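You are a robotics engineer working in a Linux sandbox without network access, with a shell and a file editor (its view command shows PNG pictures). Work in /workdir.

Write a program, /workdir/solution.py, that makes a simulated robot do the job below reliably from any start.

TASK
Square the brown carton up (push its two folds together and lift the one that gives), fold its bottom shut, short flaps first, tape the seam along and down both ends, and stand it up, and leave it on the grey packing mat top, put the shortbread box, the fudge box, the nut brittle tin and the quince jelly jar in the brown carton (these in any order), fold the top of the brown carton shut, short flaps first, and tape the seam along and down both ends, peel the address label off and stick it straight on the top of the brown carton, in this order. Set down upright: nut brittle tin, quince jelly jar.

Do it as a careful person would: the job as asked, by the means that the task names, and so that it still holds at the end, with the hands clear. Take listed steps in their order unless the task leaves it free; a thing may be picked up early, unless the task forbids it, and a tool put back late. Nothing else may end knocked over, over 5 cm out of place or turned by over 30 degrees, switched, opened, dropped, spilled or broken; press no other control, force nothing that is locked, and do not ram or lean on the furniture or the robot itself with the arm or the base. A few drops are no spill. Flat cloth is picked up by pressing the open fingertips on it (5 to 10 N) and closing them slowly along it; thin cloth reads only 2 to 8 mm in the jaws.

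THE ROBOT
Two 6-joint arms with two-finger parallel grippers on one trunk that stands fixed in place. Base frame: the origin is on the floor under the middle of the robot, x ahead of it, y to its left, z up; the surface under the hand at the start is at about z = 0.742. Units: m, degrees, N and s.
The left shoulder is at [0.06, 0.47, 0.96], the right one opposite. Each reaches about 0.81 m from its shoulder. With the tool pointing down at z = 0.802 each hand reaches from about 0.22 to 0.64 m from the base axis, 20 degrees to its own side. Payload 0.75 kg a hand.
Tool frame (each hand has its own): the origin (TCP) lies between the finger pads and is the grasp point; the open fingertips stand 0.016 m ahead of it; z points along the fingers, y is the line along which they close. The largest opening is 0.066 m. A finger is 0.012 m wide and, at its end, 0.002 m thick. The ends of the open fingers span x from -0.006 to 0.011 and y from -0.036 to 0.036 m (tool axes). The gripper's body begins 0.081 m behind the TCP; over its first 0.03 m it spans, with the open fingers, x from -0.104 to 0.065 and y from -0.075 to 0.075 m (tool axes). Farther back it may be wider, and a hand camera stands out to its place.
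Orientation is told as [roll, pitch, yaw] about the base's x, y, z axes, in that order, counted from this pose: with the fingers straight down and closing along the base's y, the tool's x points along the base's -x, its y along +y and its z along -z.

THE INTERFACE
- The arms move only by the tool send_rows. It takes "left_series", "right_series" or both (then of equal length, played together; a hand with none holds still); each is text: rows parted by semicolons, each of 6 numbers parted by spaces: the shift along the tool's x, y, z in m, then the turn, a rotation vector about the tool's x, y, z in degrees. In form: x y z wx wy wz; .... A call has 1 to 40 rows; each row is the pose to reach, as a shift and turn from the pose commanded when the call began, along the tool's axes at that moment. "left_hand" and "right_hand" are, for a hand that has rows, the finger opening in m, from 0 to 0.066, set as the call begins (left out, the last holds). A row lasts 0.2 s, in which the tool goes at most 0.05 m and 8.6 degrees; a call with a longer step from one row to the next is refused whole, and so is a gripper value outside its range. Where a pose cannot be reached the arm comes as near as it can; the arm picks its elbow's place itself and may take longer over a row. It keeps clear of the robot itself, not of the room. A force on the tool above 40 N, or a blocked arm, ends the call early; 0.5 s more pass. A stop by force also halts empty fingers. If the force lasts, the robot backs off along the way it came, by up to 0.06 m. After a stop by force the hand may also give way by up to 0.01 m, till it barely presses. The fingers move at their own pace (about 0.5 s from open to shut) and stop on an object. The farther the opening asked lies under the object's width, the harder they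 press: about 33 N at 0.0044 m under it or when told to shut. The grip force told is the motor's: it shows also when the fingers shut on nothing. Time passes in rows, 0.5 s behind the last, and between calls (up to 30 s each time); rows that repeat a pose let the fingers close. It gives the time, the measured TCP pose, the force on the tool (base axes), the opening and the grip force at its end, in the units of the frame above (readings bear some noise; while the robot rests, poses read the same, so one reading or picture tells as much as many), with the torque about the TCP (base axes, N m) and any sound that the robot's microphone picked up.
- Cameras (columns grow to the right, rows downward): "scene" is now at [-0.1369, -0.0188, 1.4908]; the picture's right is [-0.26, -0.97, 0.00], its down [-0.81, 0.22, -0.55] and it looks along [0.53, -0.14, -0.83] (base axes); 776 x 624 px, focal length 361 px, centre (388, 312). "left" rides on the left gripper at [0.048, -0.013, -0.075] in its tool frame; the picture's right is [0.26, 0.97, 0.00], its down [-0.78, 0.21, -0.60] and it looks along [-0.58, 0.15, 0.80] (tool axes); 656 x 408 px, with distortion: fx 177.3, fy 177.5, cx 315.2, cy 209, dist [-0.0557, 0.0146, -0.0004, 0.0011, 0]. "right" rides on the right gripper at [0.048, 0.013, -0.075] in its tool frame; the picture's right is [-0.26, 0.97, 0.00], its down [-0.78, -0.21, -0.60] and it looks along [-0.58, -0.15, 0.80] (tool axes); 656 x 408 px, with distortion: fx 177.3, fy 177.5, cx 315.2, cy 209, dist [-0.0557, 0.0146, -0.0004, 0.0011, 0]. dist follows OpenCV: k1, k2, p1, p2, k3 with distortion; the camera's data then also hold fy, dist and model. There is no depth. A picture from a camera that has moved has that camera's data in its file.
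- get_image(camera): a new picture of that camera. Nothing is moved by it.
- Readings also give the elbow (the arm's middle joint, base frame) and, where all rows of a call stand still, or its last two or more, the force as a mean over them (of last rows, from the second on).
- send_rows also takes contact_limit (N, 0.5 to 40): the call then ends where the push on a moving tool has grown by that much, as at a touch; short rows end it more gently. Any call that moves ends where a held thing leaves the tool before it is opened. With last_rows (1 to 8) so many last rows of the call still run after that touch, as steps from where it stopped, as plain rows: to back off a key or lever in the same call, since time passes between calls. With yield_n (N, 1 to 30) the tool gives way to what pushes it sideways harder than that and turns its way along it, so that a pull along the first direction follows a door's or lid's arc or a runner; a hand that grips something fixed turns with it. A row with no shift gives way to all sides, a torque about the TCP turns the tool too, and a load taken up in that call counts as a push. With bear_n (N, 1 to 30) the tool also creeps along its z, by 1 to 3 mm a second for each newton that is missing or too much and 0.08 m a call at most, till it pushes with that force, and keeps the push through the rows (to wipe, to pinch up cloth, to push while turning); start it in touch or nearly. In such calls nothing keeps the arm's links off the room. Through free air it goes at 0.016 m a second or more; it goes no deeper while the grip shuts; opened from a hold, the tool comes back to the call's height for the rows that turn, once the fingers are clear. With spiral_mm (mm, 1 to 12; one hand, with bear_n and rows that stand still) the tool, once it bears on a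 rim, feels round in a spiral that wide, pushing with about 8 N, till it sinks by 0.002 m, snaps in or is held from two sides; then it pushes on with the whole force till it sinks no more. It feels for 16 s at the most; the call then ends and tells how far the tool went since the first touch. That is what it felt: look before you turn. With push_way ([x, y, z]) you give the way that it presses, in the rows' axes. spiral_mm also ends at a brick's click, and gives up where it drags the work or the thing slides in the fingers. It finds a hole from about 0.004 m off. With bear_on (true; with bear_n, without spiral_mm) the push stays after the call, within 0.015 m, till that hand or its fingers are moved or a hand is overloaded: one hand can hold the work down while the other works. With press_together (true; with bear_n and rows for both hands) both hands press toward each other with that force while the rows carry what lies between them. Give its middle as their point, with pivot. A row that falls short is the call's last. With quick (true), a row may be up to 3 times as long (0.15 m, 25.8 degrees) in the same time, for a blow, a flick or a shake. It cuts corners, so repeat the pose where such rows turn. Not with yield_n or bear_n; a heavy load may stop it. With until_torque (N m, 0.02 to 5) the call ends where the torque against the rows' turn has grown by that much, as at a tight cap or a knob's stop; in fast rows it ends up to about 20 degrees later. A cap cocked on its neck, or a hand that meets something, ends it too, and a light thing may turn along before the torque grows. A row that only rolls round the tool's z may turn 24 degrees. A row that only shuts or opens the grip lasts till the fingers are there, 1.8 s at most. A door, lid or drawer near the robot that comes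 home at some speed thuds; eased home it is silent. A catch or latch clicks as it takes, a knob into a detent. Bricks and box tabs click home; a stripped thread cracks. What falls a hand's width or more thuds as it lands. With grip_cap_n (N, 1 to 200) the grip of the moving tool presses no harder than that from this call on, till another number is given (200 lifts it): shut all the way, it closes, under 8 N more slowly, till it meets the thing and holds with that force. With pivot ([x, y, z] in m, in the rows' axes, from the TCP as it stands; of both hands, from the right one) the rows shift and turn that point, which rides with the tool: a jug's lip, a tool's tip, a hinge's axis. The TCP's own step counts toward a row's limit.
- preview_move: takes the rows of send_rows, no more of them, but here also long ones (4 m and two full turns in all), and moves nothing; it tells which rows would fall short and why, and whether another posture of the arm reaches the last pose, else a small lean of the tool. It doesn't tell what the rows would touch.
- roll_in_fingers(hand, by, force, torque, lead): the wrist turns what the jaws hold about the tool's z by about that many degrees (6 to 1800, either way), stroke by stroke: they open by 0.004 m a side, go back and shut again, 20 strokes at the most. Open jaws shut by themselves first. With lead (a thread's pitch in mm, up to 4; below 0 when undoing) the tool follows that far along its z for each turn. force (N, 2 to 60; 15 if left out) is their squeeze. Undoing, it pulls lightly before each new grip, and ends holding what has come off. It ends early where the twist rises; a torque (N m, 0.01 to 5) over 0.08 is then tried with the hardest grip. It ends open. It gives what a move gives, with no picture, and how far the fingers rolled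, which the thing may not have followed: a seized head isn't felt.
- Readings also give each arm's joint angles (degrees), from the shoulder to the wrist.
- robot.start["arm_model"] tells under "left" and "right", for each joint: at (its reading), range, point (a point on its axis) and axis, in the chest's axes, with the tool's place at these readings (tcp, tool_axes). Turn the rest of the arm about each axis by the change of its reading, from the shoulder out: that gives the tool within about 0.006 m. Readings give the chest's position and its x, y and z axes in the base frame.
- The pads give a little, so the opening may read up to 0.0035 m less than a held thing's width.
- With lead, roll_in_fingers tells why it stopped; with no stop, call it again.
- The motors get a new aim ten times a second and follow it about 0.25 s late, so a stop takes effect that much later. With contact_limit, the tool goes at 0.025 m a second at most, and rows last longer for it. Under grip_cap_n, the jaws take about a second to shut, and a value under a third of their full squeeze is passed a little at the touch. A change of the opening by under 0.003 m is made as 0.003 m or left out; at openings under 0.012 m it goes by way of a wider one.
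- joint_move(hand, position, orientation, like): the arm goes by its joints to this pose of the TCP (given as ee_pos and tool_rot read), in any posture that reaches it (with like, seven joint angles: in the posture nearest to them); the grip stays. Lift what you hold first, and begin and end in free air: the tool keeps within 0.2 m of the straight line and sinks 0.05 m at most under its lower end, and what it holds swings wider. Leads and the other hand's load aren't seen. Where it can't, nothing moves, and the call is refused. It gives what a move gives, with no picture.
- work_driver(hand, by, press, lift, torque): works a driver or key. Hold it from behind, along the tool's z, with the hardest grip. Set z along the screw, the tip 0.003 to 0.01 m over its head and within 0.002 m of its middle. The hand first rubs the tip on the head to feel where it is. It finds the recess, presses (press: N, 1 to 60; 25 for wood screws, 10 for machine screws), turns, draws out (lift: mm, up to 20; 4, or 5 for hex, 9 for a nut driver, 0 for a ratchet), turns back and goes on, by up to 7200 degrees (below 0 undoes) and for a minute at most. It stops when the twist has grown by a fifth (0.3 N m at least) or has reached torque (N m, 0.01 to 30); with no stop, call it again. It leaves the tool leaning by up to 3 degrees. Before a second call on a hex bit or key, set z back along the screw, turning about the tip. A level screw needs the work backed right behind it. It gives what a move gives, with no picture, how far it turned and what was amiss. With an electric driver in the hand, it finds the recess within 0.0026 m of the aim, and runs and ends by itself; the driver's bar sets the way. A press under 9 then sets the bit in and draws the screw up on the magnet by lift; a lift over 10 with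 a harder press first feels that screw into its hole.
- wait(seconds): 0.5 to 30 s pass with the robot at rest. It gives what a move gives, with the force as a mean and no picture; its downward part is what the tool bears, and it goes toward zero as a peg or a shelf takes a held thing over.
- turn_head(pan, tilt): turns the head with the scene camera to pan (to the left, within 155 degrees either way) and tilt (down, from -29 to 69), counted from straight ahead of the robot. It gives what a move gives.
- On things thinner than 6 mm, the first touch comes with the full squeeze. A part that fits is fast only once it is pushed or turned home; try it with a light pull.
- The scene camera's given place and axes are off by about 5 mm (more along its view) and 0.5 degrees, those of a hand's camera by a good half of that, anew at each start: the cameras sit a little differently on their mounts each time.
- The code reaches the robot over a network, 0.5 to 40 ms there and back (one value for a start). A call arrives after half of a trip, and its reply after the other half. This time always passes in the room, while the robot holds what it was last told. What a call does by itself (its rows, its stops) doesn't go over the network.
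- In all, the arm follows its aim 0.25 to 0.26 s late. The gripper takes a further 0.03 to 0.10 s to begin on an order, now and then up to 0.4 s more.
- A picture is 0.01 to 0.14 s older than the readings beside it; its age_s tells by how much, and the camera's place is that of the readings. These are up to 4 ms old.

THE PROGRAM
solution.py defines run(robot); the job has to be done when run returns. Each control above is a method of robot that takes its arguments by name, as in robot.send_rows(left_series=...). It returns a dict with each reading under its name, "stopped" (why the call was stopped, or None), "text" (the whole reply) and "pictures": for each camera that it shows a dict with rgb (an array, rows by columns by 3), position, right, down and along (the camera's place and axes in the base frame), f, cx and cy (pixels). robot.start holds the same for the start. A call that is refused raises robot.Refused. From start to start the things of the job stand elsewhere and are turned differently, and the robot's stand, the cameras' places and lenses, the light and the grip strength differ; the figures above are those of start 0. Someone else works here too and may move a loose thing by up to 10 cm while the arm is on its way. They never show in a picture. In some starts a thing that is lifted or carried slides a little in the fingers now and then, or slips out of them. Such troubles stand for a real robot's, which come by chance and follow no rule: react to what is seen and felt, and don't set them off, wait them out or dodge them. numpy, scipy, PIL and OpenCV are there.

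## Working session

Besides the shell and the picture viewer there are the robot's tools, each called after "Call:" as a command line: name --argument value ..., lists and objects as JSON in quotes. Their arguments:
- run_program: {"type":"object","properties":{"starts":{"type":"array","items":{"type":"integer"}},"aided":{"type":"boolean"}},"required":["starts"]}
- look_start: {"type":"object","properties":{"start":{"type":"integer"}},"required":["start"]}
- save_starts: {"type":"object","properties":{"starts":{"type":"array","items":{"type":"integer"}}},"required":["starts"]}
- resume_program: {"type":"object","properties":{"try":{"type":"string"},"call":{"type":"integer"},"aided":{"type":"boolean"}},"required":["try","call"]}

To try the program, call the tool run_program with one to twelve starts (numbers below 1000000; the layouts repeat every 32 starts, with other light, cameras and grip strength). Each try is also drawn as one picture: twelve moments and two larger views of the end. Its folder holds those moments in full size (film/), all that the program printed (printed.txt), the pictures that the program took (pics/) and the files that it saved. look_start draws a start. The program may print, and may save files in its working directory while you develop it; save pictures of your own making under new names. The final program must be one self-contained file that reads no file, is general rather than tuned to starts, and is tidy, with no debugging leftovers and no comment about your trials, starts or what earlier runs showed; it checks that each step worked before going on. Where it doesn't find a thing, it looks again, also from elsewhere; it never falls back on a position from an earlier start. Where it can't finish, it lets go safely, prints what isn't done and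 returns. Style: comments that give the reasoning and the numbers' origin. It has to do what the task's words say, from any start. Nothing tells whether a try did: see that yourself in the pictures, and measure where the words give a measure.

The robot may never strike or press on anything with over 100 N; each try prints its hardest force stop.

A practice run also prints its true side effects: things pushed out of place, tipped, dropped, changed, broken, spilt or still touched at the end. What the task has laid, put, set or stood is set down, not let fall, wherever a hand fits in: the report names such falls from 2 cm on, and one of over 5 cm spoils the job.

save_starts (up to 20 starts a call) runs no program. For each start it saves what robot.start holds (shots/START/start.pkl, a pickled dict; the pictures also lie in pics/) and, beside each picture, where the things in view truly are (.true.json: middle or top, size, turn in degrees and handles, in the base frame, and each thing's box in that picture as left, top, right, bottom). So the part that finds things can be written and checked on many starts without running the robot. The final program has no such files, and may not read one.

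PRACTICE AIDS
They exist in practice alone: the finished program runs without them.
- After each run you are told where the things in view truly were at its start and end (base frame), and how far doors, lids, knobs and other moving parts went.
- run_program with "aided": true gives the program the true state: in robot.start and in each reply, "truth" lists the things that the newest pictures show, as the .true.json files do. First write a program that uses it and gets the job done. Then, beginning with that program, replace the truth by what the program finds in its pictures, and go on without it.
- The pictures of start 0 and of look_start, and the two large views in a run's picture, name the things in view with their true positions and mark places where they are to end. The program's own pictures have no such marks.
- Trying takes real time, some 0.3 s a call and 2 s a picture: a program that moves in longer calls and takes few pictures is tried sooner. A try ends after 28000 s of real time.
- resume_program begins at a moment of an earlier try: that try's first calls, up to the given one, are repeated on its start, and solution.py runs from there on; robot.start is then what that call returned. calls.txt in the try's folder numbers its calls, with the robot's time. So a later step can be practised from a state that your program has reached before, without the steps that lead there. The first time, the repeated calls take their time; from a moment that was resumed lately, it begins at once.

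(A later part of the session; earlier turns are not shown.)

```bash
cd /workdir && cat dev/carton.py dev/dbg.py
```

```text
# ---------------------------------------------------------------- the carton

LONG, SHORT, FLAP, BOARD, SLOT = 0.22, 0.15, 0.075, 0.004, 0.002
HINGE = (0.051, 0.047)  # long and short flaps hinge this far from the walls' middle


CUBE = np.array(list(product((-1, 1), repeat=3)))


def vertices(middles, axes, halves):
    """The eight corners of each of some blocks."""
    return middles[:, None] + (CUBE * halves[:, None]) @ axes.transpose(0, 2, 1)


class Carton:
    """Where the carton is and how it is folded.

    Its x runs along a long wall and its z toward the end that is being worked on. Walls 0 to 3
    go round z, the long ones first and third; `skew` is the angle inside corner 0. Flap angles
    (0 straight, 90 shut) are listed for the +z end, then for the other end.
    """

    def __init__(self, centre, R, skew=90.0, flaps=np.zeros(8)):
        self.centre, self.R, self.skew, self.flaps = vec(*centre), R, skew, vec(*flaps)

    def but(self, **changes):
        return Carton(**{**vars(self), **changes})

    @property
    def yaw(self):
        return heading(self.R[:, 0])

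    def corner(self, i):
        along, across = ((-1, -1), (1, -1), (1, 1), (-1, 1))[i % 4]
        return self.centre + self.R @ (along * LONG * EX + across * SHORT * flat(self.skew)) / 2

    def wall(self, i):
        """Middle of the wall's inner face, its direction and its outward normal."""
        a, b = self.corner(i), self.corner(i + 1)
        return (a + b) / 2, unit(b - a), np.cross(unit(b - a), self.R[:, 2])

    def flap(self, i, angle=None):
        """Middle of the hinge, the way from there to the free edge, and the outer face's normal."""
        middle, _, out = self.wall(i)
        end = self.R[:, 2] * (1 if i < 4 else -1)
        angle = self.flaps[i] if angle is None else angle
        return (middle + end * HINGE[i % 2] + out * BOARD / 2,
                end * cos(angle) - out * sin(angle), out * cos(angle) + end * sin(angle))

    def boards(self):
        """Middles, axes and half sizes of the four walls and the eight flaps."""
        along = np.array([EX, flat(self.skew), -EX, -flat(self.skew)] * 3)
        out = along[:, [1, 0, 2]] * (1, -1, 0)
        end = np.repeat([EZ, EZ, -EZ], 4, axis=0)
        angle = np.radians(np.r_[np.zeros(4), self.flaps])[:, None]
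        way, normal = end * np.cos(angle) - out * np.sin(angle), out * np.cos(angle) + end * np.sin(angle)
        length, hinge = np.tile((LONG, SHORT), 6), np.tile(HINGE, 6)
        middles = (out * BOARD - np.roll(along * length[:, None], -1, axis=0)) / 2
        middles[4:] += (end * hinge[:, None] + way * FLAP / 2)[4:]
        halves = np.column_stack([length / 2, hinge, np.full(12, BOARD / 2)])
        halves[4:, 0] -= SLOT
        halves[4:, 1] = FLAP / 2
        return self.centre + middles @ self.R.T, self.R @ np.stack([along, way, normal], axis=2), halves

    def lowest(self):
        return vertices(*self.boards())[..., 2].min()

    def grounded(self):
        return self.but(centre=self.centre + (MAT - self.lowest()) * EZ)

    def folded(self, angle, *which):
        return self.but(flaps=[angle if i in which else now for i, now in enumerate(self.flaps)])

    def __call__(self, points):
        """The carton as an obstacle."""
        return np.min([outside(*(np.abs((points - middle) @ axes) - half).T)
                       for middle, axes, half in zip(*self.boards())], axis=0)


def lying(x, y, yaw, skew):
    """The carton on a long wall, x along `yaw` and its z to the right of that."""
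    return Carton((x, y, MAT + BOARD + SHORT * sin(skew) / 2), rz(yaw) @ rx(90), skew)


def on_end(x, y, yaw, skew=90.0, legs=FLAP):
    """The carton with its z up, standing on its lower flaps' edges or (legs=0) on a shut end."""
    return Carton((x, y, MAT + max(legs, BOARD / 2) + HINGE[0]), rz(yaw), skew, [0] * 4 + [0 if legs else 90] * 4)


import time, pickle, os
np.set_printoptions(precision=4, suppress=True, linewidth=200)
_log = open('log.txt', 'w', buffering=1)
def log(*a): print(*[(np.round(x, 4) if isinstance(x, (np.ndarray, float)) else x) for x in a], file=_log)
def why(hand, poses, obstacles, q):
    poses = [p[:2] for p in poses]
    poses = poses[:1] + [pose for a, b in zip(poses, poses[1:]) for pose in between(a, b, steps_between(a, b, 0.05, 12))]; L = []
    for k, pose in enumerate(poses):
        n = solve_joints(hand, *pose, q)
        m = np.minimum(n - JOINT_LOW, JOINT_HIGH - n); L += [(m.min(), 'q%d' % (m.argmin() + 1), k), (35 - np.abs(n - q).max(), 'step', k), (abs(n[4]) - 4 if n[4] * q[4] > 0 else -2.5, 'singular', k)]; q = n
        for j, o in enumerate((table, *obstacles)):
            d = o(outline(*pose)); L += [(1000 * d.min(), 'obst%d pt%s' % (j, GRIPPER[d.argmin()].round(2)), k), (1000 * (o((pose[0] - pose[1][:, 2] * 0.2)[None])[0] - 0.06), 'wrist obst%d' % j, k)]
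    v = min(L); return '<- %s at %d/%d' % (v[1], v[2], len(poses))
QUIET = {'move_a_thing'}
def note(*a):
    if a[0] == 'choose' and a[2] in QUIET: pass
    elif a[0] == 'choose': log(a[1][0], a[2], 'room %.0f' % a[3][0], a[3][1], None if a[3][2] is None else a[3][2].round().astype(int), why(a[1], a[4](*a[3][1]), a[5], a[3][2]) if a[3][2] is not None and a[3][0] < 8 else '')
    elif a[0] == 'glide': print(a[1][2], end=' ', file=_log)
    else: log(*a)
TRUTH = {}; FAKE = bool(os.environ.get('FAKE'))
class Spy:
    def __init__(s, r): s.r = r; s.start = r.start; s.Refused = r.Refused; s.n = 0; s.note(r.start); s.last = r.start; s.body = None; s.file = open('state.pkl', 'wb'); s.kept = None
    def note(s, rep):
        t = rep.get('truth') or []
        if isinstance(t, dict): t = t['things']
        for x in t: TRUTH[x['name']] = dict(x, n=s.n)
        TRUTH['n'] = s.n
    def save(s): pass
    def __getattr__(s, name):
        def f(**k):
            s.save(); rep = getattr(s.r, name)(**k); s.n += 1; s.note(rep); s.last = rep if 'left_ee_pos' in rep else s.last
            if rep.get('stopped'): log('STOP', s.n, rep['stopped'][:110])
            for l in rep['text'].split('\n'):
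                if l and l != 'taken' and 'joints allow' not in l and 'stops so far' not in l and not l.startswith('stopped in') and not l.startswith(('time_s', 'left_', 'right_', 'chest', 'head pan')): log('TEXT', s.n, l[:160])
            return rep
        return f
def snap(b, name, cam='scene'):
    p = b.picture(cam); cv2.imwrite(name + '.png', p['rgb'][:, :, ::-1]); pickle.dump((p, dict(TRUTH), {k: v for k, v in b.now.items() if k != 'pictures'}), open(name + '.pkl', 'wb')); return p
SIDES = ('front', 'right', 'back', 'left'); LAST = [None]
def true_box(T=None):
    """carton frame: x A->B, y front->back, z toward the BOTTOM end"""
    T = T or TRUTH; n = T['n']; pts = []; skew = LAST[0].skew if LAST[0] else 2.0; flaps = LAST[0].flaps.copy() if LAST[0] else np.zeros(8)
    fresh = {k: x for k, x in T.items() if k != 'n' and x['n'] == n}
    for i, s in enumerate(SIDES):
        x = fresh.get('brown carton %s wall' % s)
        if x: skew = 180 - x['now'] if s == 'back' else x['now']
    m = Carton((0, 0, 0), np.eye(3), skew)
    for i, s in enumerate(SIDES):
        x = fresh.get('brown carton %s wall' % s if i else 'brown carton')
        if x: pts.append((m.wall(i)[0] + 0.002 * m.wall(i)[2], x['centre']))
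        for j, e in ((i, 'bottom'), (i + 4, 'top')):
            x = fresh.get('brown carton %s %s flap' % (s, e))
            if x:
                flaps[j] = x['now']; h, d, _ = m.flap(j, x['now']); pts += [(h, x['pivot']), (h + d * 0.0375, x['centre']), (h + m.wall(i)[1] * (0.1 if j > 3 else -0.1), vec(*x['pivot']) + 0.1 * vec(*x['axis']))]
    if len(pts) < 3: return LAST[0]
    a, c = (np.array(v, float) for v in zip(*pts)); R = Rotation.align_vectors(c - c.mean(0), a - a.mean(0))[0].as_matrix()
    LAST[0] = Carton(c.mean(0) - R @ a.mean(0), R, skew, flaps); return LAST[0]
def flipped(c):
    return Carton(c.centre, c.R @ rx(180), 180 - c.skew, c.flaps[[6, 5, 4, 7, 2, 1, 0, 3]])
def half_turned(c):
    return Carton(c.centre, c.R @ rz(180), c.skew, c.flaps[[2, 3, 0, 1, 6, 7, 4, 5]])
def like(c, prior):
    return max((c, flipped(c), half_turned(c), half_turned(flipped(c))), key=lambda k: np.trace(k.R.T @ prior.R))
def true_carton(b, prior):
    if FAKE: return prior
    b.picture('scene'); return like(true_box(), prior)
SHOW = []
def show(b, tag=''):
    o = []; n = TRUTH['n']; c = None if FAKE else true_box()
    if c: o.append('c%s yaw%.0f zt%.0f sk%.0f f%s' % (c.centre.round(3), c.yaw, math.degrees(math.acos(np.clip(c.R[2, 2], -1, 1))), c.skew, ','.join('%.0f' % v for v in c.flaps + 0.01)))
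    for k in SHOW:
        x = TRUTH.get(k)
        if x and x['n'] == n: o.append('%s%s y%.0f t%s' % (k[-3:], x.get('centre', x.get('top')), x['yaw'], x.get('tilt')))
    L = b.now
    log('#%d' % n, tag, ' '.join(o), '| ' + ' '.join('%s e%s F%s w%.0f' % (h[0], np.round(b.lag(h) * 1000).astype(int), np.round(L[h + '_wrist_force']).astype(int), 1000 * b.opening(h)) for h in HANDS))
def start_no():
    return int(os.environ.get('FAKE') or os.getcwd().split('start')[-1].split('_')[0])
import glob, copy
def freeze(v):
    if isinstance(v, Carton): return ('Carton', vars(v))
    if isinstance(v, dict): return {k: freeze(x) for k, x in v.items() if not callable(x) or isinstance(x, Carton)}
    return v
def thaw(v):
    if isinstance(v, tuple) and len(v) == 2 and isinstance(v[0], str) and v[0] == 'Carton': return Carton(**v[1])
    if isinstance(v, dict): return {k: thaw(x) for k, x in v.items()}
    return v
def mark(b, name):
    """a resume point: resume at the call number that is logged"""
    b.wait(0.5); log('MARK', name, 'call', OFFSET[0] + b.robot.n)
    pickle.dump(dict(t=b.now['time_s'], p=b.now['left_ee_pos'] + b.now['right_ee_pos'], n=OFFSET[0] + b.robot.n, name=name, last=freeze(LAST[0]), arms={h: vars(b.arm[h]) for h in HANDS}, mem=freeze(b.mem)), open('mark_%s.pkl' % name, 'wb'))
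OFFSET = [0]
def setup(robot, head=True, offset=0):
    robot = Spy(robot); b = Body(robot); b.mem = {}; OFFSET[0] = offset
    if head:
        FAKE or true_box(); robot.turn_head(pan=-5, tilt=50)
        for h in HANDS: b.jump(h, *b.pose(h))
        return b
    for f in sorted(glob.glob('/workdir/runs/*/mark_*.pkl'))[::-1]:
        m = pickle.load(open(f, 'rb'))
        if (os.environ.get('MARK') and f.endswith(os.environ['MARK'] + '.pkl')) or (abs(m['t'] - b.now['time_s']) < 0.3 and np.abs(vec(*m['p']) - vec(*b.now['left_ee_pos'], *b.now['right_ee_pos'])).max() < 0.001):
            for h in HANDS:
                vars(b.arm[h]).update(m['arms'][h])
                if FAKE: robot.r.cmd[h] = b.arm[h].command; robot.r.q[h] = b.arm[h].q
            b.mem = thaw(m['mem']); OFFSET[0] = m['n']; LAST[0] = thaw(m['last']); log('resumed', f); break
    if FAKE: b.wait(1)
    b.picture('scene')
    return b

def true_posts(m):
    return [post(*TRUTH[k]['centre'][:2], r, z) for k, r, z in (('nut brittle tin', 0.027, 0.802), ('quince jelly jar', 0.026, 0.80), ('fudge box', 0.04, 0.777), ('shortbread box', 0.05, 0.78)) if k in TRUTH] + [post(m[0] + 0.05, m[1] - 0.29, 0.055, 0.80)]

def true_gun(b, prior, name=None):
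    if FAKE: return prior
    snap(b, name) if name else b.picture('scene')
    g = TRUTH['red tape gun']
    if g['n'] != TRUTH['n']: log('gun STALE'); return prior
    c, h = vec(*g['centre']), vec(*g['handles'][0])
    def res(w):
        R = turn(w) @ prior[1]
        return np.r_[1000 * (R @ vec(0.0938, 0.0169, 0) - (c - h)), wrap(heading(R[:, 0]) - g['yaw']) * math.hypot(*R[:2, 0]), math.degrees(math.acos(np.clip(R[2, 2], -1, 1))) - g['tilt'], 0.05 * w]
    R = turn(least_squares(res, np.zeros(3)).x) @ prior[1]
    return c + R @ vec(0.0305, 0.009, 0), R

def inject(b):
    """calibration of an earlier run, shifted to the true frame"""
    if FAKE: return
    mat, cam, err = pickle.load(open('/workdir/runs/043_start%d/cal.pkl' % (start_no() % 32), 'rb'))
    off = np.r_[mat[:2] - true_mat()[:2], 0]
    for h in HANDS:
        if not b.arm[h].error.any():
            b.arm[h].error = err[h][:9] - np.r_[np.zeros(6), off]; b.take_over([h])

def true_mat():
    import json
    return vec(*[t for f in glob.glob('/workdir/shots/%d/pics/*scene*.true.json' % (start_no() % 32)) for t in json.load(open(f))['things'] if t['name'] == 'grey packing mat top'][0]['top'])
def static():
    import json
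    return {t['name']: t for f in sorted(glob.glob('/workdir/shots/%d/pics/*.true.json' % (start_no() % 32))) for t in json.load(open(f))['things']}
def true_feeder():
    f = static()['address label']; return Thing('label feeder', *(vec(*f['centre']) + 0.026 * flat(f['yaw'] + 90))[:2], f['yaw'])
```

```bash
cd /workdir && cat dev/job1.py
```

```text
# ---------------------------------------------------------------- putting the carton up

PARK = {"left": (vec(0.30, 0.33, 1.08), aim(-30, 10)), "right": (vec(0.30, -0.42, 1.08), aim(10, 10))}


def raised(pose, by):
    return pose[0] + by * EZ, pose[1]


def backed(pose, by):
    return pose[0] - by * pose[1][:, 2], pose[1]


def park(b, *hands):
    for hand in hands:
        b.jump(hand, *PARK[hand], like=solve_joints(hand, *PARK[hand]))


def feel_mat(b, hand, point, R, tip):
    """The height at which this fingertip reads when it is on the mat beside `point`."""
    b.move(hand, put((*point[:2], MAT + 0.02), R, tip))
    b.move(hand, put((*point[:2], MAT + 0.004), R, tip), step=0.006)
    if not b.press(hand, -EZ, 0.03):
        raise Stuck("the %s hand does not find the mat" % hand)
    return b.where(hand, tip)[2]


def drag_flat(b, carton, target, obstacles):
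    """Slide the flat carton to `target` under two fingertips: they hold better on it than it does on the mat."""
    plan = {}
    for hand, along in (("left", -0.13), ("right", 0.12)):
        def drag_the_carton(tilt, near):
            spots = [pose.centre + pose.R @ vec(along, 0.004, near) for pose in (carton, target)]
            R = aim(heading(spots[0] - SHOULDER[hand]), tilt)
            start, end = (put(spot, R, fingertip()) for spot in spots)
            return [raised(start, 0.12), raised(start, 0.015), raised(start, -0.012), raised(end, -0.012), raised(end, 0.1)]
        option, q = choose(hand, drag_the_carton, product((15, 30, 42), (0.03, 0.08, -0.03)), obstacles)
        plan[hand] = drag_the_carton(*option)
        b.jump(hand, *plan[hand][0], like=q)
    b.move_both([{hand: plan[hand][1] for hand in HANDS}], {hand: 0.0 for hand in HANDS})
    for hand in HANDS:
        if not b.press(hand, -EZ, 0.04, 0.006):
            raise Stuck("the %s hand does not find the flat carton" % hand)
    show(b, 'pressed')
    b.move_both([{hand: (b.goal(hand)[0] + plan[hand][3][0] - plan[hand][2][0], None) for hand in HANDS}], step=0.008)
    show(b, 'dragged')
    b.move_both([{hand: plan[hand][4] for hand in HANDS}])
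    return target


def open_flat(b, carton, obstacles):
    along, near = carton.R[:, 0], carton.R[:, 2]
    ahead = heading(-near)
    ledge = carton.corner(0) + PIN_AT * along + (HINGE[0] + FLAP) * near

    def pin_the_ledge(turned, tilt):
        R = edgewise(ahead + turned, tilt, -1)
        return [put(ledge + 0.02 * near + 0.1 * EZ, R, lower_tip(R, 0))] + [
            put(ledge + d * near - 0.015 * EZ, R, lower_tip(R, 0)) for d in (0.02, -0.012)]

    pin, q = choose("left", pin_the_ledge, product((0, -10, -20), (41, 38, 35)), obstacles, 6)
    above, (_, RL), _ = pin_the_ledge(*pin)
    left_tip = lower_tip(RL, 0)

    def on_the_wall(angle, turned, floor=MAT, out=0.0):
        azimuth, tilt = ahead + turned + min(angle, 60) / 3, 45 + 0.6 * min(angle, 50)
        slope = max(angle, math.degrees(math.atan2(cos(tilt), sin(tilt) * sin(azimuth - ahead))))
        point = carton.corner(1) + 0.03 * near + along * (SHORT * cos(angle) - 0.025 * cos(slope) + BOARD * sin(angle) + out)
        point[2] = floor + max(0.003, SHORT * sin(angle) - 0.025 * sin(slope))
        R = edgewise(azimuth, tilt, 1)
        return put(point, R, lower_tip(R, 0.06))

    def lift_the_fold(turned):
        start = on_the_wall(0, turned, out=0.04)
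        return [raised(start, 0.12), start] + [on_the_wall(angle, turned) for angle in range(0, 111, 10)]

    (turned,), q_right = choose("right", lift_the_fold, product((50, 40, 60)), obstacles, 4)
    b.jump("right", *lift_the_fold(turned)[0], like=q_right)
    b.jump("left", *above, like=q)
    b.move_both([{}], {"left": 0.0, "right": 0.06})
    p, RR = on_the_wall(0, turned, out=0.04)
    floor = feel_mat(b, "right", p + RR @ lower_tip(RR, 0.06), RR, lower_tip(RR, 0.06))
    b.move("right", on_the_wall(0, turned, floor + 0.003, 0.04))
    mat = feel_mat(b, "left", ledge + 0.02 * near, RL, left_tip)
    height = 0.0075
    for attempt in range(4):
        b.move("left", put((*(ledge + 0.03 * near)[:2], mat + height), RL, left_tip), step=0.01)
        b.glide("left", -0.042 * near)
        log('mat', mat, floor, 'hover', b.where('left', left_tip)[2] - mat); show(b, 'nudged')
        b.move("left", put((*(ledge - 0.015 * near)[:2], mat - 0.01), RL, left_tip), step=0.005)
        level = b.where('left', left_tip)[2] - mat
        log('ledge', level); show(b, 'pin')
        if FAKE or 0.0015 < level < 0.006: break
        height += 0.002 if level < 0.0015 else -0.002
        b.shift("left", 0.035 * EZ)
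        b.shift("left", 0.04 * near)
        carton = look(b, carton); along, near = carton.R[:, 0], carton.R[:, 2]
        ledge = carton.corner(0) + PIN_AT * along + (HINGE[0] + FLAP) * near
    carton = look(b, carton)
    along, near = carton.R[:, 0], carton.R[:, 2]
    b.move("right", on_the_wall(0, turned, floor + 0.001, 0.04))
    b.move("right", on_the_wall(0, turned, floor + 0.001, 0.008), step=0.005); show(b, 'under')
    b.move("right", *[on_the_wall(angle, turned, floor) for angle in (10, 20, 30)], step=0.006); show(b, 'th30')
    if not FAKE and true_box().skew < 10: raise Stuck('no open')
    b.move("right", *[on_the_wall(angle, turned, floor) for angle in range(40, 111, 10)], step=0.012); show(b, 'th110')
    b.wait(5)
    b.move("right", *[on_the_wall(angle, turned, floor) for angle in range(100, 39, -10)], step=0.02)
    b.move_both([{"right": backed(b.goal("right"), 0.05), "left": raised(backed(b.goal("left"), 0.05), 0.01)}])
    b.move_both([{hand: raised(b.goal(hand), 0.12) for hand in HANDS}]); show(b, 'free')
    park(b, "left")
    return carton.but(skew=42.0, centre=carton.corner(0) + carton.R @ (LONG * EX + SHORT * flat(42)) / 2)


def turning(start, end, gap=0.008):
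    """Poses of the carton from one rest to another, just clear of the mat in between."""
    poses = []
    for p, R in between((start.centre, start.R), (end.centre, end.R), 9):
        carton = end.but(centre=p, R=R)
        poses.append(carton.but(centre=p + (MAT + gap - carton.lowest()) * EZ))
    return poses


def flap_grip(carton, i, swing, side, offset, bend=0.0):
    """Jaws on flap i, bent outward by `bend`; the fingers cross its edge `swing` off square."""
    hinge, way, normal = carton.flap(i, carton.flaps[i] - bend)
    edge = carton.wall(i)[1]
    return hinge + way * (FLAP - 0.02) + edge * offset, tool(edge * sin(swing) - way * cos(swing), normal, edge * side)


def carry_by_flap(b, carton, flaps, target, obstacles, offset=0.0, hand="right", lift=0.008):
    def carry_the_carton(i, swing, side, bend):
        # The carton's weight bends the flap by 5 degrees.
        start, end = (flap_grip(pose, i, swing, side, offset, bend) for pose in (carton, target))
        return ([raised(backed(start, 0.06), 0.04), backed(start, 0.06), start]
                + [flap_grip(pose, i, swing, side, offset, 5 if lift else bend) for pose in turning(carton, target, lift)]
                + [end, backed(end, 0.07)])

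    options = [(i, swing, side, bend) for swing, bend, side, i in product((0, 15, -15, 25, -25, 35, -35), (0,) if lift else (0, 20), (1, -1), flaps)
               if carton(outline(*flap_grip(carton, i, swing, side, offset, bend))).min() > 0.008]
    option, q = choose(hand, carry_the_carton, options, obstacles, 10, -3 if lift else 4)
    route = carry_the_carton(*option)
    b.jump(hand, *route[0], like=q)
    b.move(hand, *route[1:3], jaws=0.05); show(b, 'astride')
    b.grip(hand, 0.0); show(b, 'grip')
    b.move(hand, *route[3:-2], step=0.02, swing=4); show(b, 'over')
    b.move(hand, route[-2], step=0.005); show(b, 'down')
    b.grip(hand, 0.04); show(b, 'let go')
    b.move(hand, route[-1]); show(b, 'away')
    return target


def slide(b, carton, x, y, yaw, obstacles, flaps=range(4)):
    """Slide and turn the standing carton by a pinched flap, in stages where the wrist cannot do it in one."""
    for _ in range(4):
        way, turned = vec(x, y, carton.centre[2]) - carton.centre, wrap(yaw - carton.yaw, 180)
        if np.linalg.norm(way) < 0.015 and abs(turned) < 5:
            break
        for share, hand in product((1, 0.6, 0.3), ("right", "left")):
            try:
                carton = carry_by_flap(b, carton, flaps, carton.but(centre=carton.centre + share * way, R=rz(carton.yaw + share * turned)),
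                                       obstacles, hand=hand, lift=0)
            except Stuck:
                continue
            park(b, hand)
            carton = look(b, carton)
            break
    return carton


def push_folds(b, carton, hold):
    """Push the two sharp corners of the standing carton together, to the creases' stop at 135 degrees."""
    def at_corner(hand, skew, tilt, out=0.0):
        share = np.clip((skew - carton.skew) / (135 - carton.skew), 0, 1)
        shape = carton.but(skew=skew)
        i = 0 if hand == "left" else 2
        inward = shape.yaw + skew / 2 + 90 * i
        point = shape.corner(i) + flat(inward) * ((0.026 * cos(skew / 2) - BOARD) / sin(skew / 2) - out) + 0.02 * EZ
        return put(point, aim(inward - 12 * share, tilt), fingertip())

    skews = np.linspace(carton.skew, 138, 10)
    tilts = {}
    for hand in HANDS:
        def push_a_fold(tilt):
            start = at_corner(hand, carton.skew, tilt, 0.06)
            return [raised(start, 0.15), start] + [at_corner(hand, skew, tilt) for skew in skews]
        (tilts[hand],), q = choose(hand, push_a_fold, product((60, 50, 70, 40)))
        b.jump(hand, *push_a_fold(tilts[hand])[0], like=q)

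    def both(skew, out=0.0):
        return {hand: at_corner(hand, skew, tilts[hand], out) for hand in HANDS}

    b.move_both([both(carton.skew, 0.06)], {hand: 0.05 for hand in HANDS}); show(b, 'beside')
    b.move_both([both(skew) for skew in skews[:5]], step=0.008); show(b, 'mid')
    b.move_both([both(skew) for skew in skews[5:]], step=0.008); show(b, 'over')
    b.wait(hold); show(b, 'held')
    b.move_both([both(skew) for skew in skews[::-1]], step=0.012); show(b, 'eased')
    b.move_both([{hand: raised(b.goal(hand), 0.15) for hand in HANDS}]); show(b, 'free')
    return carton.but(skew=90.0)


def side_of(carton, flaps, hand):
    """Which of these flaps faces this hand's side."""
    return max(flaps, key=lambda i: carton.wall(i)[2] @ (EY if hand == "left" else -EY))


def on_flap(carton, i, angle, R, tip, out=0.0, push=False):
    """A fingertip on flap i at this angle; it slides toward the hinge so as not to go deep."""
    hinge, way, normal = carton.flap(i, angle)
    lever = np.interp(angle, (0, 90, 135), (0.058, 0.055, 0.045))
    pose = put(hinge + way * lever + normal * (0.005 + out), R, tip)
    return pushing(pose, -normal * flap_torque(i, angle - carton.flaps[i]) / lever) if push else pose


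def flap_torque(i, bend):
    """What a flap's hinge resists with (N m), as felt: stiff for 25 degrees, then yielding."""
    return np.sign(bend) * np.interp(abs(bend), (0, 25, 100), (0, 0.13, 0.27)) * (1.45, 1.0)[i % 2]


def fold_short_flaps(b, carton, hold, over, obstacles=()):
    plan, obstacles = {}, [carton.folded(135, 1, 3), *obstacles]
    for hand in HANDS:
        i = side_of(carton, (1, 3), hand)
        first = carton.flaps[i]

        def fold_a_short_flap(last, turned, roll):
            def at(angle, out=0.0, push=False):
                R = aim(heading(-carton.wall(i)[2]) + turned, np.interp(angle, (-55, 0, 40, 120), (72, 55, 55, last)), roll)
                return on_flap(carton, i, angle, R, fingertip(), out, push)
            away = backed(at(first, 0.012), 0.04)
            return ([raised(away, 0.06), away, at(first, 0.012)] + [at(angle, push=True) for angle in np.linspace(first, over, 11)]
                    + [at(min(over, 90) - 15, 0.005), raised(backed(at(min(over, 90) - 15), 0.05), 0.03)])
        option, q = choose(hand, fold_a_short_flap, product((30, 40), (0, 12, -12), (180, 0)), obstacles, 8)
        plan[hand] = fold_a_short_flap(*option)
        obstacles = obstacles + [other_hand(*[pose[:2] for pose in plan[hand][-4:]])]
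        b.jump(hand, *plan[hand][0], like=q)
    route = [dict(zip(HANDS, poses)) for poses in zip(plan["left"], plan["right"])]
    b.move_both(route[1:3], {hand: 0.04 for hand in HANDS}); show(b, 'beside')
    for w in route[3:-2]:
        b.move_both([w], step=0.008); show(b, 'fold')
    snap(b, 'over')
    b.wait(hold); show(b, 'held')
    b.move_both(route[-2:], step=0.02); show(b, 'free')
    return carton.folded(0.57 * over, 1, 3)


def plan_long_fold(carton, hand, obstacles):
    i = side_of(carton, (0, 2), hand)
    first = carton.flaps[i]

    def fold_a_long_flap(turned, tilt, roll):
        def at(angle, out=0.0, push=False):
            R = aim(heading(-carton.wall(i)[2]) + turned, np.interp(angle, (-55, 0), (tilt + 17, tilt)), roll)
            return on_flap(carton, i, angle, R, fingertip(), out, push)
        away = backed(at(first, 0.012), 0.04)
        return ([raised(away, 0.06), away, at(first, 0.012)] + [at(angle, push=True) for angle in np.linspace(first, 90, 9)]
                + [at(60, 0.005), raised(backed(at(60), 0.05), 0.03)])
    option, q = choose(hand, fold_a_long_flap, product((0, 20, -20, 40, -40), (55, 45), (180, 0)), [carton.folded(90, 0, 1, 2, 3), *obstacles], 15)
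    return fold_a_long_flap(*option), q


def fold_long_flaps(b, carton, hold=3, obstacles=()):
    """Both hands fold a long flap each, face to face so that the carton stays put. They spring half back."""
    plan = {}
    for hand in HANDS:
        plan[hand], q = plan_long_fold(carton, hand, obstacles)
        obstacles = [*obstacles, other_hand(*[pose[:2] for pose in plan[hand][-3:]])]
        b.jump(hand, *plan[hand][0], like=q)
    route = [dict(zip(HANDS, poses)) for poses in zip(plan["left"], plan["right"])]
    b.move_both(route[1:3], {hand: 0.0 for hand in HANDS}); show(b, 'beside')
    b.move_both(route[3:-2], step=0.008)
    b.wait(hold); show(b, 'held')
    b.move_both(route[-2:], step=0.02); show(b, 'free')
    return carton.folded(55, 0, 2)


def fold_over_short_flaps(b, carton, obstacles):
    """Short flaps that stand above level jam the long ones, so the open right hand holds both down between its fingers' flanks."""
    left, q_left = plan_long_fold(carton, "left", obstacles)
    inward = -carton.wall(side_of(carton, (0, 2), "right"))[2]

    def hold_both_short_flaps(tilt, roll):
        low = put(carton.centre - 0.03 * inward + (HINGE[1] - 0.024) * EZ, aim(heading(inward), tilt, roll), fingertip())
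        return [raised(low, 0.14), raised(low, 0.06), low]

    option, q = choose("right", hold_both_short_flaps, product((18, 10, 0), (0, 180)), [carton, other_hand(*[pose[:2] for pose in left[6:10]])])
    wedge = hold_both_short_flaps(*option)
    b.jump("left", *left[0], like=q_left)
    b.jump("right", *wedge[0], like=q)
    b.move_both([{"left": left[1], "right": wedge[1]}, {"left": left[2]}], {"left": 0.0, "right": 0.066})
    b.settle("right"); show(b, 'above')
    b.move("right", wedge[2], step=0.006); show(b, 'wedge')
    b.move("left", *left[3:10], step=0.008); show(b, 'left')
    b.move("right", wedge[0], jaws=0.04); show(b, 'out')
    b.move("left", *left[10:12], step=0.008); show(b, 'left')
    right, q = plan_long_fold(carton, "right", [*obstacles, other_hand(left[11][:2])])
    b.jump("right", *right[0], like=q)
    b.move("right", *right[1:3], jaws=0.0)
    b.move("right", *right[3:12], step=0.008); show(b, 'right')
    b.move("left", *left[-2:], step=0.02)
    hold_shut(b, carton, [other_hand(right[-3][:2])])
    b.move("right", *right[-2:], step=0.02); show(b, 'free')
    return carton.folded(90, 0, 1, 2, 3)


def lid(carton):
    """The middle of the shut end's outside, and the way along its seam toward the robot."""
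    return carton.centre + (HINGE[0] + BOARD / 2) * EZ, carton.R[:, 0] * -np.sign(carton.R[0, 0])


def hold_shut(b, carton, obstacles):
    """The left hand presses both long flaps down near the robot's end, a finger either side of the seam."""
    top, seam = lid(carton)

    def hold_both_flaps(turned, tilt, roll):
        R = aim(heading(seam) + 180 - turned, tilt, roll)
        return [pushing(put(top + 0.06 * seam + z * EZ, R, fingertip()), -force * EZ)
                for z, force in ((0.09, 0), (0.05, 0), (0.02, 6), (0, 17))]

    option, q = choose("left", hold_both_flaps, product((35, 45), (50, 42, 35), (180, 0)), [carton.folded(90, 0, 1, 2, 3), *obstacles], 8)
    route = hold_both_flaps(*option)
    b.jump("left", *route[0][:2], like=q)
    b.move("left", route[1], jaws=0.066)
    b.settle("left"); show(b, 'above')
    b.move("left", *route[2:], step=0.008); show(b, 'holding')


def crease(b, hand, carton, i, hold=3):
    """Squeeze a half-folded short flap against the inside of its wall, so that it springs back to level."""
    hinge, along, out = carton.flap(i)[0], *carton.wall(i)[1:]

    def crease_a_flap(lean, side):
        R = tool(along * side * sin(lean) - EZ * cos(lean), out, along * side)
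        point = hinge - 0.008 * out + along * side * (0.015 + 0.001 * lean)
        return [put(point + height * EZ, R, fingertip()) for height in (0.1, 0.045, 0.02, 0, -0.015, -0.03, -0.03)]

    option, q = choose(hand, crease_a_flap, product((10, 20, 28), (1, -1)), [carton.folded(150, 1, 3)], 8)
    route = crease_a_flap(*option)
    b.jump(hand, *route[0], like=q)
    b.move(hand, route[1], jaws=0.06); show(b, 'above')
    b.follow([{hand: pose} for pose in route[2:]], 0.02, step=0.008)
    for w in (0.04, 0.03, 0.02, 0.012, 0.0):
        b.grip(hand, w); show(b, 'w'); log(b.now[hand + '_finger_force'])
    b.wait(hold)
    b.relax(hand)
    b.grip(hand, 0.05); show(b, 'open')
    b.move(hand, route[0]); show(b, 'free')
```

```bash
cd /workdir && cat dev/job2.py dev/job3.py dev/e25.py
```

```text
# ---------------------------------------------------------------- the tape gun
# The gun's frame: origin in the roll's middle, x toward the roller, z along the roll's axle.

ROLLER, ROLLER_RADIUS = vec(0.110, -0.058, 0), 0.0125
GUN_GRIP = vec(-0.088, -0.027, -0.006)


GUN_HOLD = (GUN_GRIP, aim(0, -17, 180))  # the tool in the gun's frame


def gun_pose(roller, travel, rake):
    """The gun with its roller's middle at `roller` and its handle raised by `rake` from the way of travel."""
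    x, y = -travel * cos(rake) - EZ * sin(rake), EZ * cos(rake) - travel * sin(rake)
    return put(roller, np.column_stack([x, y, np.cross(x, y)]), ROLLER)


def grip_handle(b, roll, yaw, reverse):
    p, R = roll + rz(yaw) @ GUN_GRIP, aim(yaw, 0, reverse)
    b.jump("right", p + 0.12 * EZ, R, like=solve_joints("right", p, R))
    b.move("right", (p + 0.06 * EZ, R), jaws=0.045)
    b.settle("right")
    b.move("right", (p, R), step=0.015)
    b.grip("right", 0.0); show(b, 'grip')


def turn_gun(b, roll, yaw, to):
    grip_handle(b, roll, yaw, 0)
    b.move("right", *[(roll + rz(a) @ GUN_GRIP, aim(a, 0)) for a in np.linspace(yaw, to, 5)], step=0.01)
    b.grip("right", 0.045)
    b.shift("right", 0.1 * EZ); show(b, 'turned')


def take_gun(b, roll, yaw):
    to = heading(roll + rz(yaw) @ GUN_GRIP - SHOULDER["right"]) + 24
    if to > yaw:
        turn_gun(b, roll, yaw, to)
        yaw = to
    grip_handle(b, roll, yaw, 180)
    b.move("right", *[(b.goal("right")[0] + (0.2 * sin(a) * EZ + 0.1 * (1 - cos(a)) * flat(yaw)), None) for a in range(15, 91, 15)], step=0.02)
    b.shift("right", 0.08 * EZ); show(b, 'up')
    for q in ((-25, 10, 70, 0, 90, 80), (-25, 10, 85, 0, 40, 0), (-25, 10, 90, 0, -15, 0), (-25, 10, 90, 0, -85, 0), (-10, 10, 90, 0, -35, 0)):
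        b.by_joints("right", vec(*q))


def lay_gun(b, roll, yaw):
    for q in ((-15, 10, 90, 0, -15, 0), (-25, 10, 85, 0, 40, 0), (-25, 10, 70, 0, 90, 80)):
        b.by_joints("right", vec(*q))
    p, R = roll + rz(yaw) @ GUN_GRIP, aim(yaw, 0, 180)
    route = [(p + 0.2 * sin(a) * EZ + 0.1 * (1 - cos(a)) * flat(yaw), R) for a in range(75, -1, -15)]
    b.jump("right", route[0][0] + 0.06 * EZ, R, like=solve_joints("right", p, R)); show(b, 'hanging')
    b.move("right", *route, step=0.015); show(b, 'down')
    b.grip("right", 0.045)
    b.shift("right", 0.1 * EZ); show(b, 'laid')


def tape_route(carton, hold, last_rake):
    """The roller goes up the far wall, along the seam toward the robot and down the near wall.

    The tape takes from about 6 N on. The rakes keep the roll, the blade and the hand off the carton.
    """
    top, t = lid(carton)
    edge, r = LONG / 2 + BOARD, ROLLER_RADIUS
    roller = relative(hold, (ROLLER, np.eye(3)))[0]

    def at(s, z, rake, along=0.0, up=0.0):
        force = along * t + up * EZ
        p, R = gun_pose(top + s * t + z * EZ, t, rake)
        return pushing(placed((p + GUN_GIVE * (force @ R[:, 1]) * R[:, 1], R), hold), force, roller)

    return ([at(-edge - 0.05, 0.05, 105), at(-edge - r - 0.012, -0.052, 118)],
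            [at(-edge - r, -0.052, 118), at(-edge - r, -0.052, 118, 9), at(-edge - r, -0.045, 118, 9, 3), at(-edge - r, -0.008, 118, 9, 3),
             at(-edge - 0.006, r, 112, 1.5, 1), at(-edge + 0.008, r + 0.004, 75), at(-edge + 0.01, r, 62),
             at(-edge + 0.01, r, 62, 0.5, -11), at(-edge + 0.02, r, 62, 2, -11), at(-0.03, r, 62, 2, -11)],
            [at(0.035, r, 50, 2, -11), at(0.1, r, 40, 2, -10)],
            [at(edge - 0.004, r, 38, 2, -10), at(edge + r + 0.006, 0.006, last_rake, 1.5, -3), at(edge + r + 0.004, -0.008, last_rake, 0.5, -1),
             at(edge + r, -0.01, last_rake, -9, -1), at(edge + r, -0.055, last_rake, -9, -2)],
            [at(edge + r + 0.01, -0.05, last_rake + 6), at(edge + 0.05, 0, 45), at(edge + 0.06, 0.07, 45)])


GUN_GIVE = 0.0016  # m a newton at the roller: the handle rocks between the narrow fingers


# ---------------------------------------------------------------- turning the carton over

def tumble(b, carton, end, obstacles):
    """Clamp the long walls between both hands' fingertips and roll the carton a quarter turn away from the robot."""
    across = carton.wall(side_of(carton, (0, 2), "left"))[2]
    near = np.cross(EZ, across)
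    way = [(pose.centre, pose.R) for pose in (carton, *turning(carton, end, 0.012), end)]
    plan = {}
    for hand, out in (("left", across), ("right", -across)):
        # Fingertips hold on a wall only while they lie about level, so they lean 12 degrees at most.
        def roll_the_carton(lean, phase, roll):
            side = EZ * cos(phase) + near * sin(phase)
            R = tool(-out * cos(lean) - side * sin(lean), np.cross(out, side), out) @ rz(roll)
            middle = carton.centre + 0.005 * EZ + 0.02 * near + out * (SHORT / 2 + BOARD)
            beside, on = (relative(way[0], put(middle + out * gap, R, fingertip())) for gap in (0.02, 0.001))
            return ([raised(placed(way[0], beside), 0.13), placed(way[0], beside)]
                    + [pushing(placed(frame, on), -8 * frame[1] @ carton.R.T @ out) for frame in way]
                    + [placed(way[-1], beside), raised(placed(way[-1], beside), 0.13)])

        option, q = choose(hand, roll_the_carton, product((12, 4), (45, 65, 25, 90), (0, 180)), obstacles)
        plan[hand] = roll_the_carton(*option), q
    for hand, (route, q) in plan.items():
        b.jump(hand, *route[0], like=q)
    route = [dict(zip(HANDS, poses)) for poses in zip(plan["left"][0], plan["right"][0])]
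    b.move_both(route[1:2], {hand: 0.04 for hand in HANDS})
    b.settle(*HANDS); show(b, 'beside')
    b.move_both([{hand: pose[:2] for hand, pose in route[2].items()}, route[2]], step=0.006); show(b, 'clamped')
    b.move_both(route[3:7], step=0.012, swing=4); show(b, 'half')
    b.move_both(route[7:-3], step=0.012, swing=4); show(b, 'over')
    b.move_both(route[-3:-2], step=0.004); show(b, 'down')
    b.move_both(route[-2:-1], step=0.008)
    b.move_both(route[-1:]); show(b, 'free')
    return end


def steer(b, carton, target, obstacles):
    """Slide the squared carton to `target`, caged at two opposite corners between the open fingers."""
    way = [(pose.centre, pose.R) for pose in (carton, target)]
    first = max(range(4), key=lambda i: unit(carton.corner(i) - carton.centre) @ flat(105))
    plan = {}
    for hand, i in (("left", first), ("right", first + 2)):
        inward, diagonal = carton.yaw + 45 + 90 * i, unit(carton.centre - carton.corner(i))

        def steer_the_carton(tilt, turned):
            R = aim(inward + turned, tilt)
            beside, on = (relative(way[0], put(carton.corner(i) + depth * flat(inward) + 0.01 * EZ, R, fingertip()))
                          for depth in (-0.015, 0.02))
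            return ([raised(placed(way[0], beside), 0.14), placed(way[0], beside), placed(way[0], on)]
                    + [pushing(placed(frame, on), 4 * frame[1] @ carton.R.T @ diagonal) for frame in way]
                    + [placed(way[1], beside), raised(placed(way[1], beside), 0.14)])

        option, q = choose(hand, steer_the_carton, product((50, 60, 40, 70), (0, 10, -10)), [carton, target, *obstacles])
        plan[hand] = steer_the_carton(*option), q
    for hand, (route, q) in plan.items():
        b.jump(hand, *route[0], like=q)
    route = [dict(zip(HANDS, poses)) for poses in zip(plan["left"][0], plan["right"][0])]
    b.move_both(route[1:2], {hand: 0.05 for hand in HANDS}); show(b, 'beside')
    b.move_both(route[2:4], step=0.007, swing=2); show(b, 'caged')
    b.move_both(route[4:-2], step=0.007, swing=2); show(b, 'steered')
    b.move_both(route[-2:-1], step=0.01)
    b.move_both(route[-1:]); show(b, 'free')
    return target


def tipped(carton, x, y, yaw):
    """The carton after a quarter turn away from the robot, its length having pointed along `yaw`."""
    across = carton.wall(side_of(carton, (0, 2), "left"))[2]
    return carton.but(centre=(x, y, 0), R=rz(yaw + 90 - heading(across)) @ turn(90 * across) @ carton.R).grounded()


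def spread(b, carton, flaps, obstacles, to=-98):
    """Bend two facing flaps outward, both at once so that the light carton does not tip."""
    plan = {}
    for hand in HANDS:
        i = side_of(carton, flaps, hand)

        def spread_a_flap(tilt, turned, roll):
            R = aim(heading(carton.flap(i)[0] - SHOULDER[hand]) + turned, tilt, roll)

            def at(angle, gap=0.0):
                hinge, way, normal = carton.flap(i, angle)
                lever = np.interp(-angle, (0, 45, 90), (0.064, 0.05, 0.044))
                pose = put(hinge + way * lever - normal * (0.005 + gap), R, fingertip())
                return pushing(pose, 0 * EZ if gap else -normal * FLAP_SPRING[i % 2] * angle / lever)
            return ([raised(at(0, 0.02), 0.06), at(0, 0.02)] + [at(angle) for angle in np.linspace(0, to, 7)]
                    + [at(angle, 0.005) for angle in (-70, -45)] + [raised(at(-45, 0.005), 0.1)])
        others = [other_hand(*[pose[:2] for pose in plan["left"][1:3]])] if plan else []
        option, q = choose(hand, spread_a_flap, product((15, 25, 35), (0, 40, -40), (0, 180, 90, -90)), [carton.folded(to, *flaps), *obstacles, *others])
        plan[hand] = spread_a_flap(*option)
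        b.jump(hand, *plan[hand][0], like=q)
    route = [dict(zip(HANDS, poses)) for poses in zip(plan["left"], plan["right"])]
    b.move_both(route[1:2], {hand: 0.0 for hand in HANDS})
    b.settle(*HANDS); show(b, 'inside')
    for w in route[2:-3]:
        b.move_both([w], step=0.008); show(b, 'out')
    b.wait(1)
    b.move_both(route[-3:], step=0.015); show(b, 'free')
    return carton.folded(0.7 * (to + 22), *flaps)


FLAP_SPRING = (0.007, 0.005)  # N m a degree, long and short flaps


look = true_carton
def peer(b, point, facing, obstacles):
    CAM = {'left': (vec(0.048, -0.013, -0.075), vec(-0.58, 0.15, 0.80)), 'right': (vec(0.048, 0.013, -0.075), vec(-0.58, -0.15, 0.80))}
    for hand in ('right', 'left'):
        def look_at_it(side, rise, far, az, tilt, roll):
            R = aim(heading(point - SHOULDER[hand]) + az, tilt, roll)
            return [put(point + far * (flat(heading(facing) + side) * cos(rise) + EZ * sin(rise)), R, CAM[hand][0])]
        def sees(o):
            p, R = look_at_it(*o)[0]; d = unit(R.T @ (point - p) - CAM[hand][0]); return d @ CAM[hand][1] > cos(35) and d[0] < -0.6 and p[2] > 0.86
        try: o, q = choose(hand, look_at_it, filter(sees, product((0, 25, -25, 50, -50), (45, 55), (0.19, 0.23), (0, 45, -45, 90, -90), (10, 30, 50), range(-150, 180, 30))), obstacles, 8, 3)
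        except Stuck: continue
        b.jump(hand, *look_at_it(*o)[0], like=q); b.grip(hand, 0.066); return hand
def run(robot):
    b = setup(robot, False); m = (0.46, -0.16); ob = [true_feeder(), post(m[0] + 0.05, m[1] - 0.29, 0.055, 0.80)]
    try:
        c = b.mem['c']; gun = b.mem['gun']
        top, t = lid(c); left = np.cross(t, EZ); hold = [b.mem['hold']]
        def measure(name=None):
            tool_now = b.pose('right'); g = true_gun(b, placed(tool_now, relative(hold[0], (np.zeros(3), np.eye(3)))), name); h = relative(g, tool_now)
            r = g[0] + g[1] @ ROLLER - top; log('#%d s%.3f y%.3f z%.4f rake %.0f lean %.1f skew %.1f' % (b.robot.n, r @ t, r @ left, r[2], math.degrees(math.atan2(-g[1][2, 0], -g[1][:, 0] @ t)), math.degrees(g[1][2, 2]), math.degrees(g[1][:, 2] @ t)), (1000 * (relative(h, (ROLLER, np.eye(3)))[0] - relative(GUN_HOLD, (ROLLER, np.eye(3)))[0])).round(), b.force('right').round(), '' if FAKE else true_box().centre.round(3)); return h
        parts = tape_route(c, hold[0], 36)
        def go(ws):
            for w in ws: b.move('right', w, step=0.006, swing=3); measure()
        b.move('right', *parts[0]); b.settle('right'); measure()
        go(parts[1])
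        b.move('left', raised(b.goal('left'), 0.03), step=0.01); b.shift('left', 0.09 * left + 0.03 * EZ)
        go(parts[2])
        R = aim(heading(t) + 120, 55, 180 if b.goal('left')[1][2, 0] > 0 else 0); route = [put(top + y * left + z * EZ, R, fingertip()) for y, z in ((0.09, 0.05), (0.055, 0.02), (0.055, 0))]
        b.move('left', *route[:2], jaws=0.0); b.move('left', route[2], pushing(route[2], -14 * EZ), step=0.005); show(b, 'pressed')
        go(parts[3])
        b.move('right', *parts[4]); b.shift('right', -0.12 * left); measure()
        b.move('left', route[1], route[0]); lay_gun(b, *gun); park(b, *HANDS); snap(b, 'M'); c = look(b, c); show(b, 'M')
        h = peer(b, top - 0.114 * t - 0.03 * EZ, -t, [c, *ob]); snap(b, 'far', h); park(b, h); b.mem['c'] = c; mark(b, 'M')
    except Stuck as e: log('STUCK', e)
```

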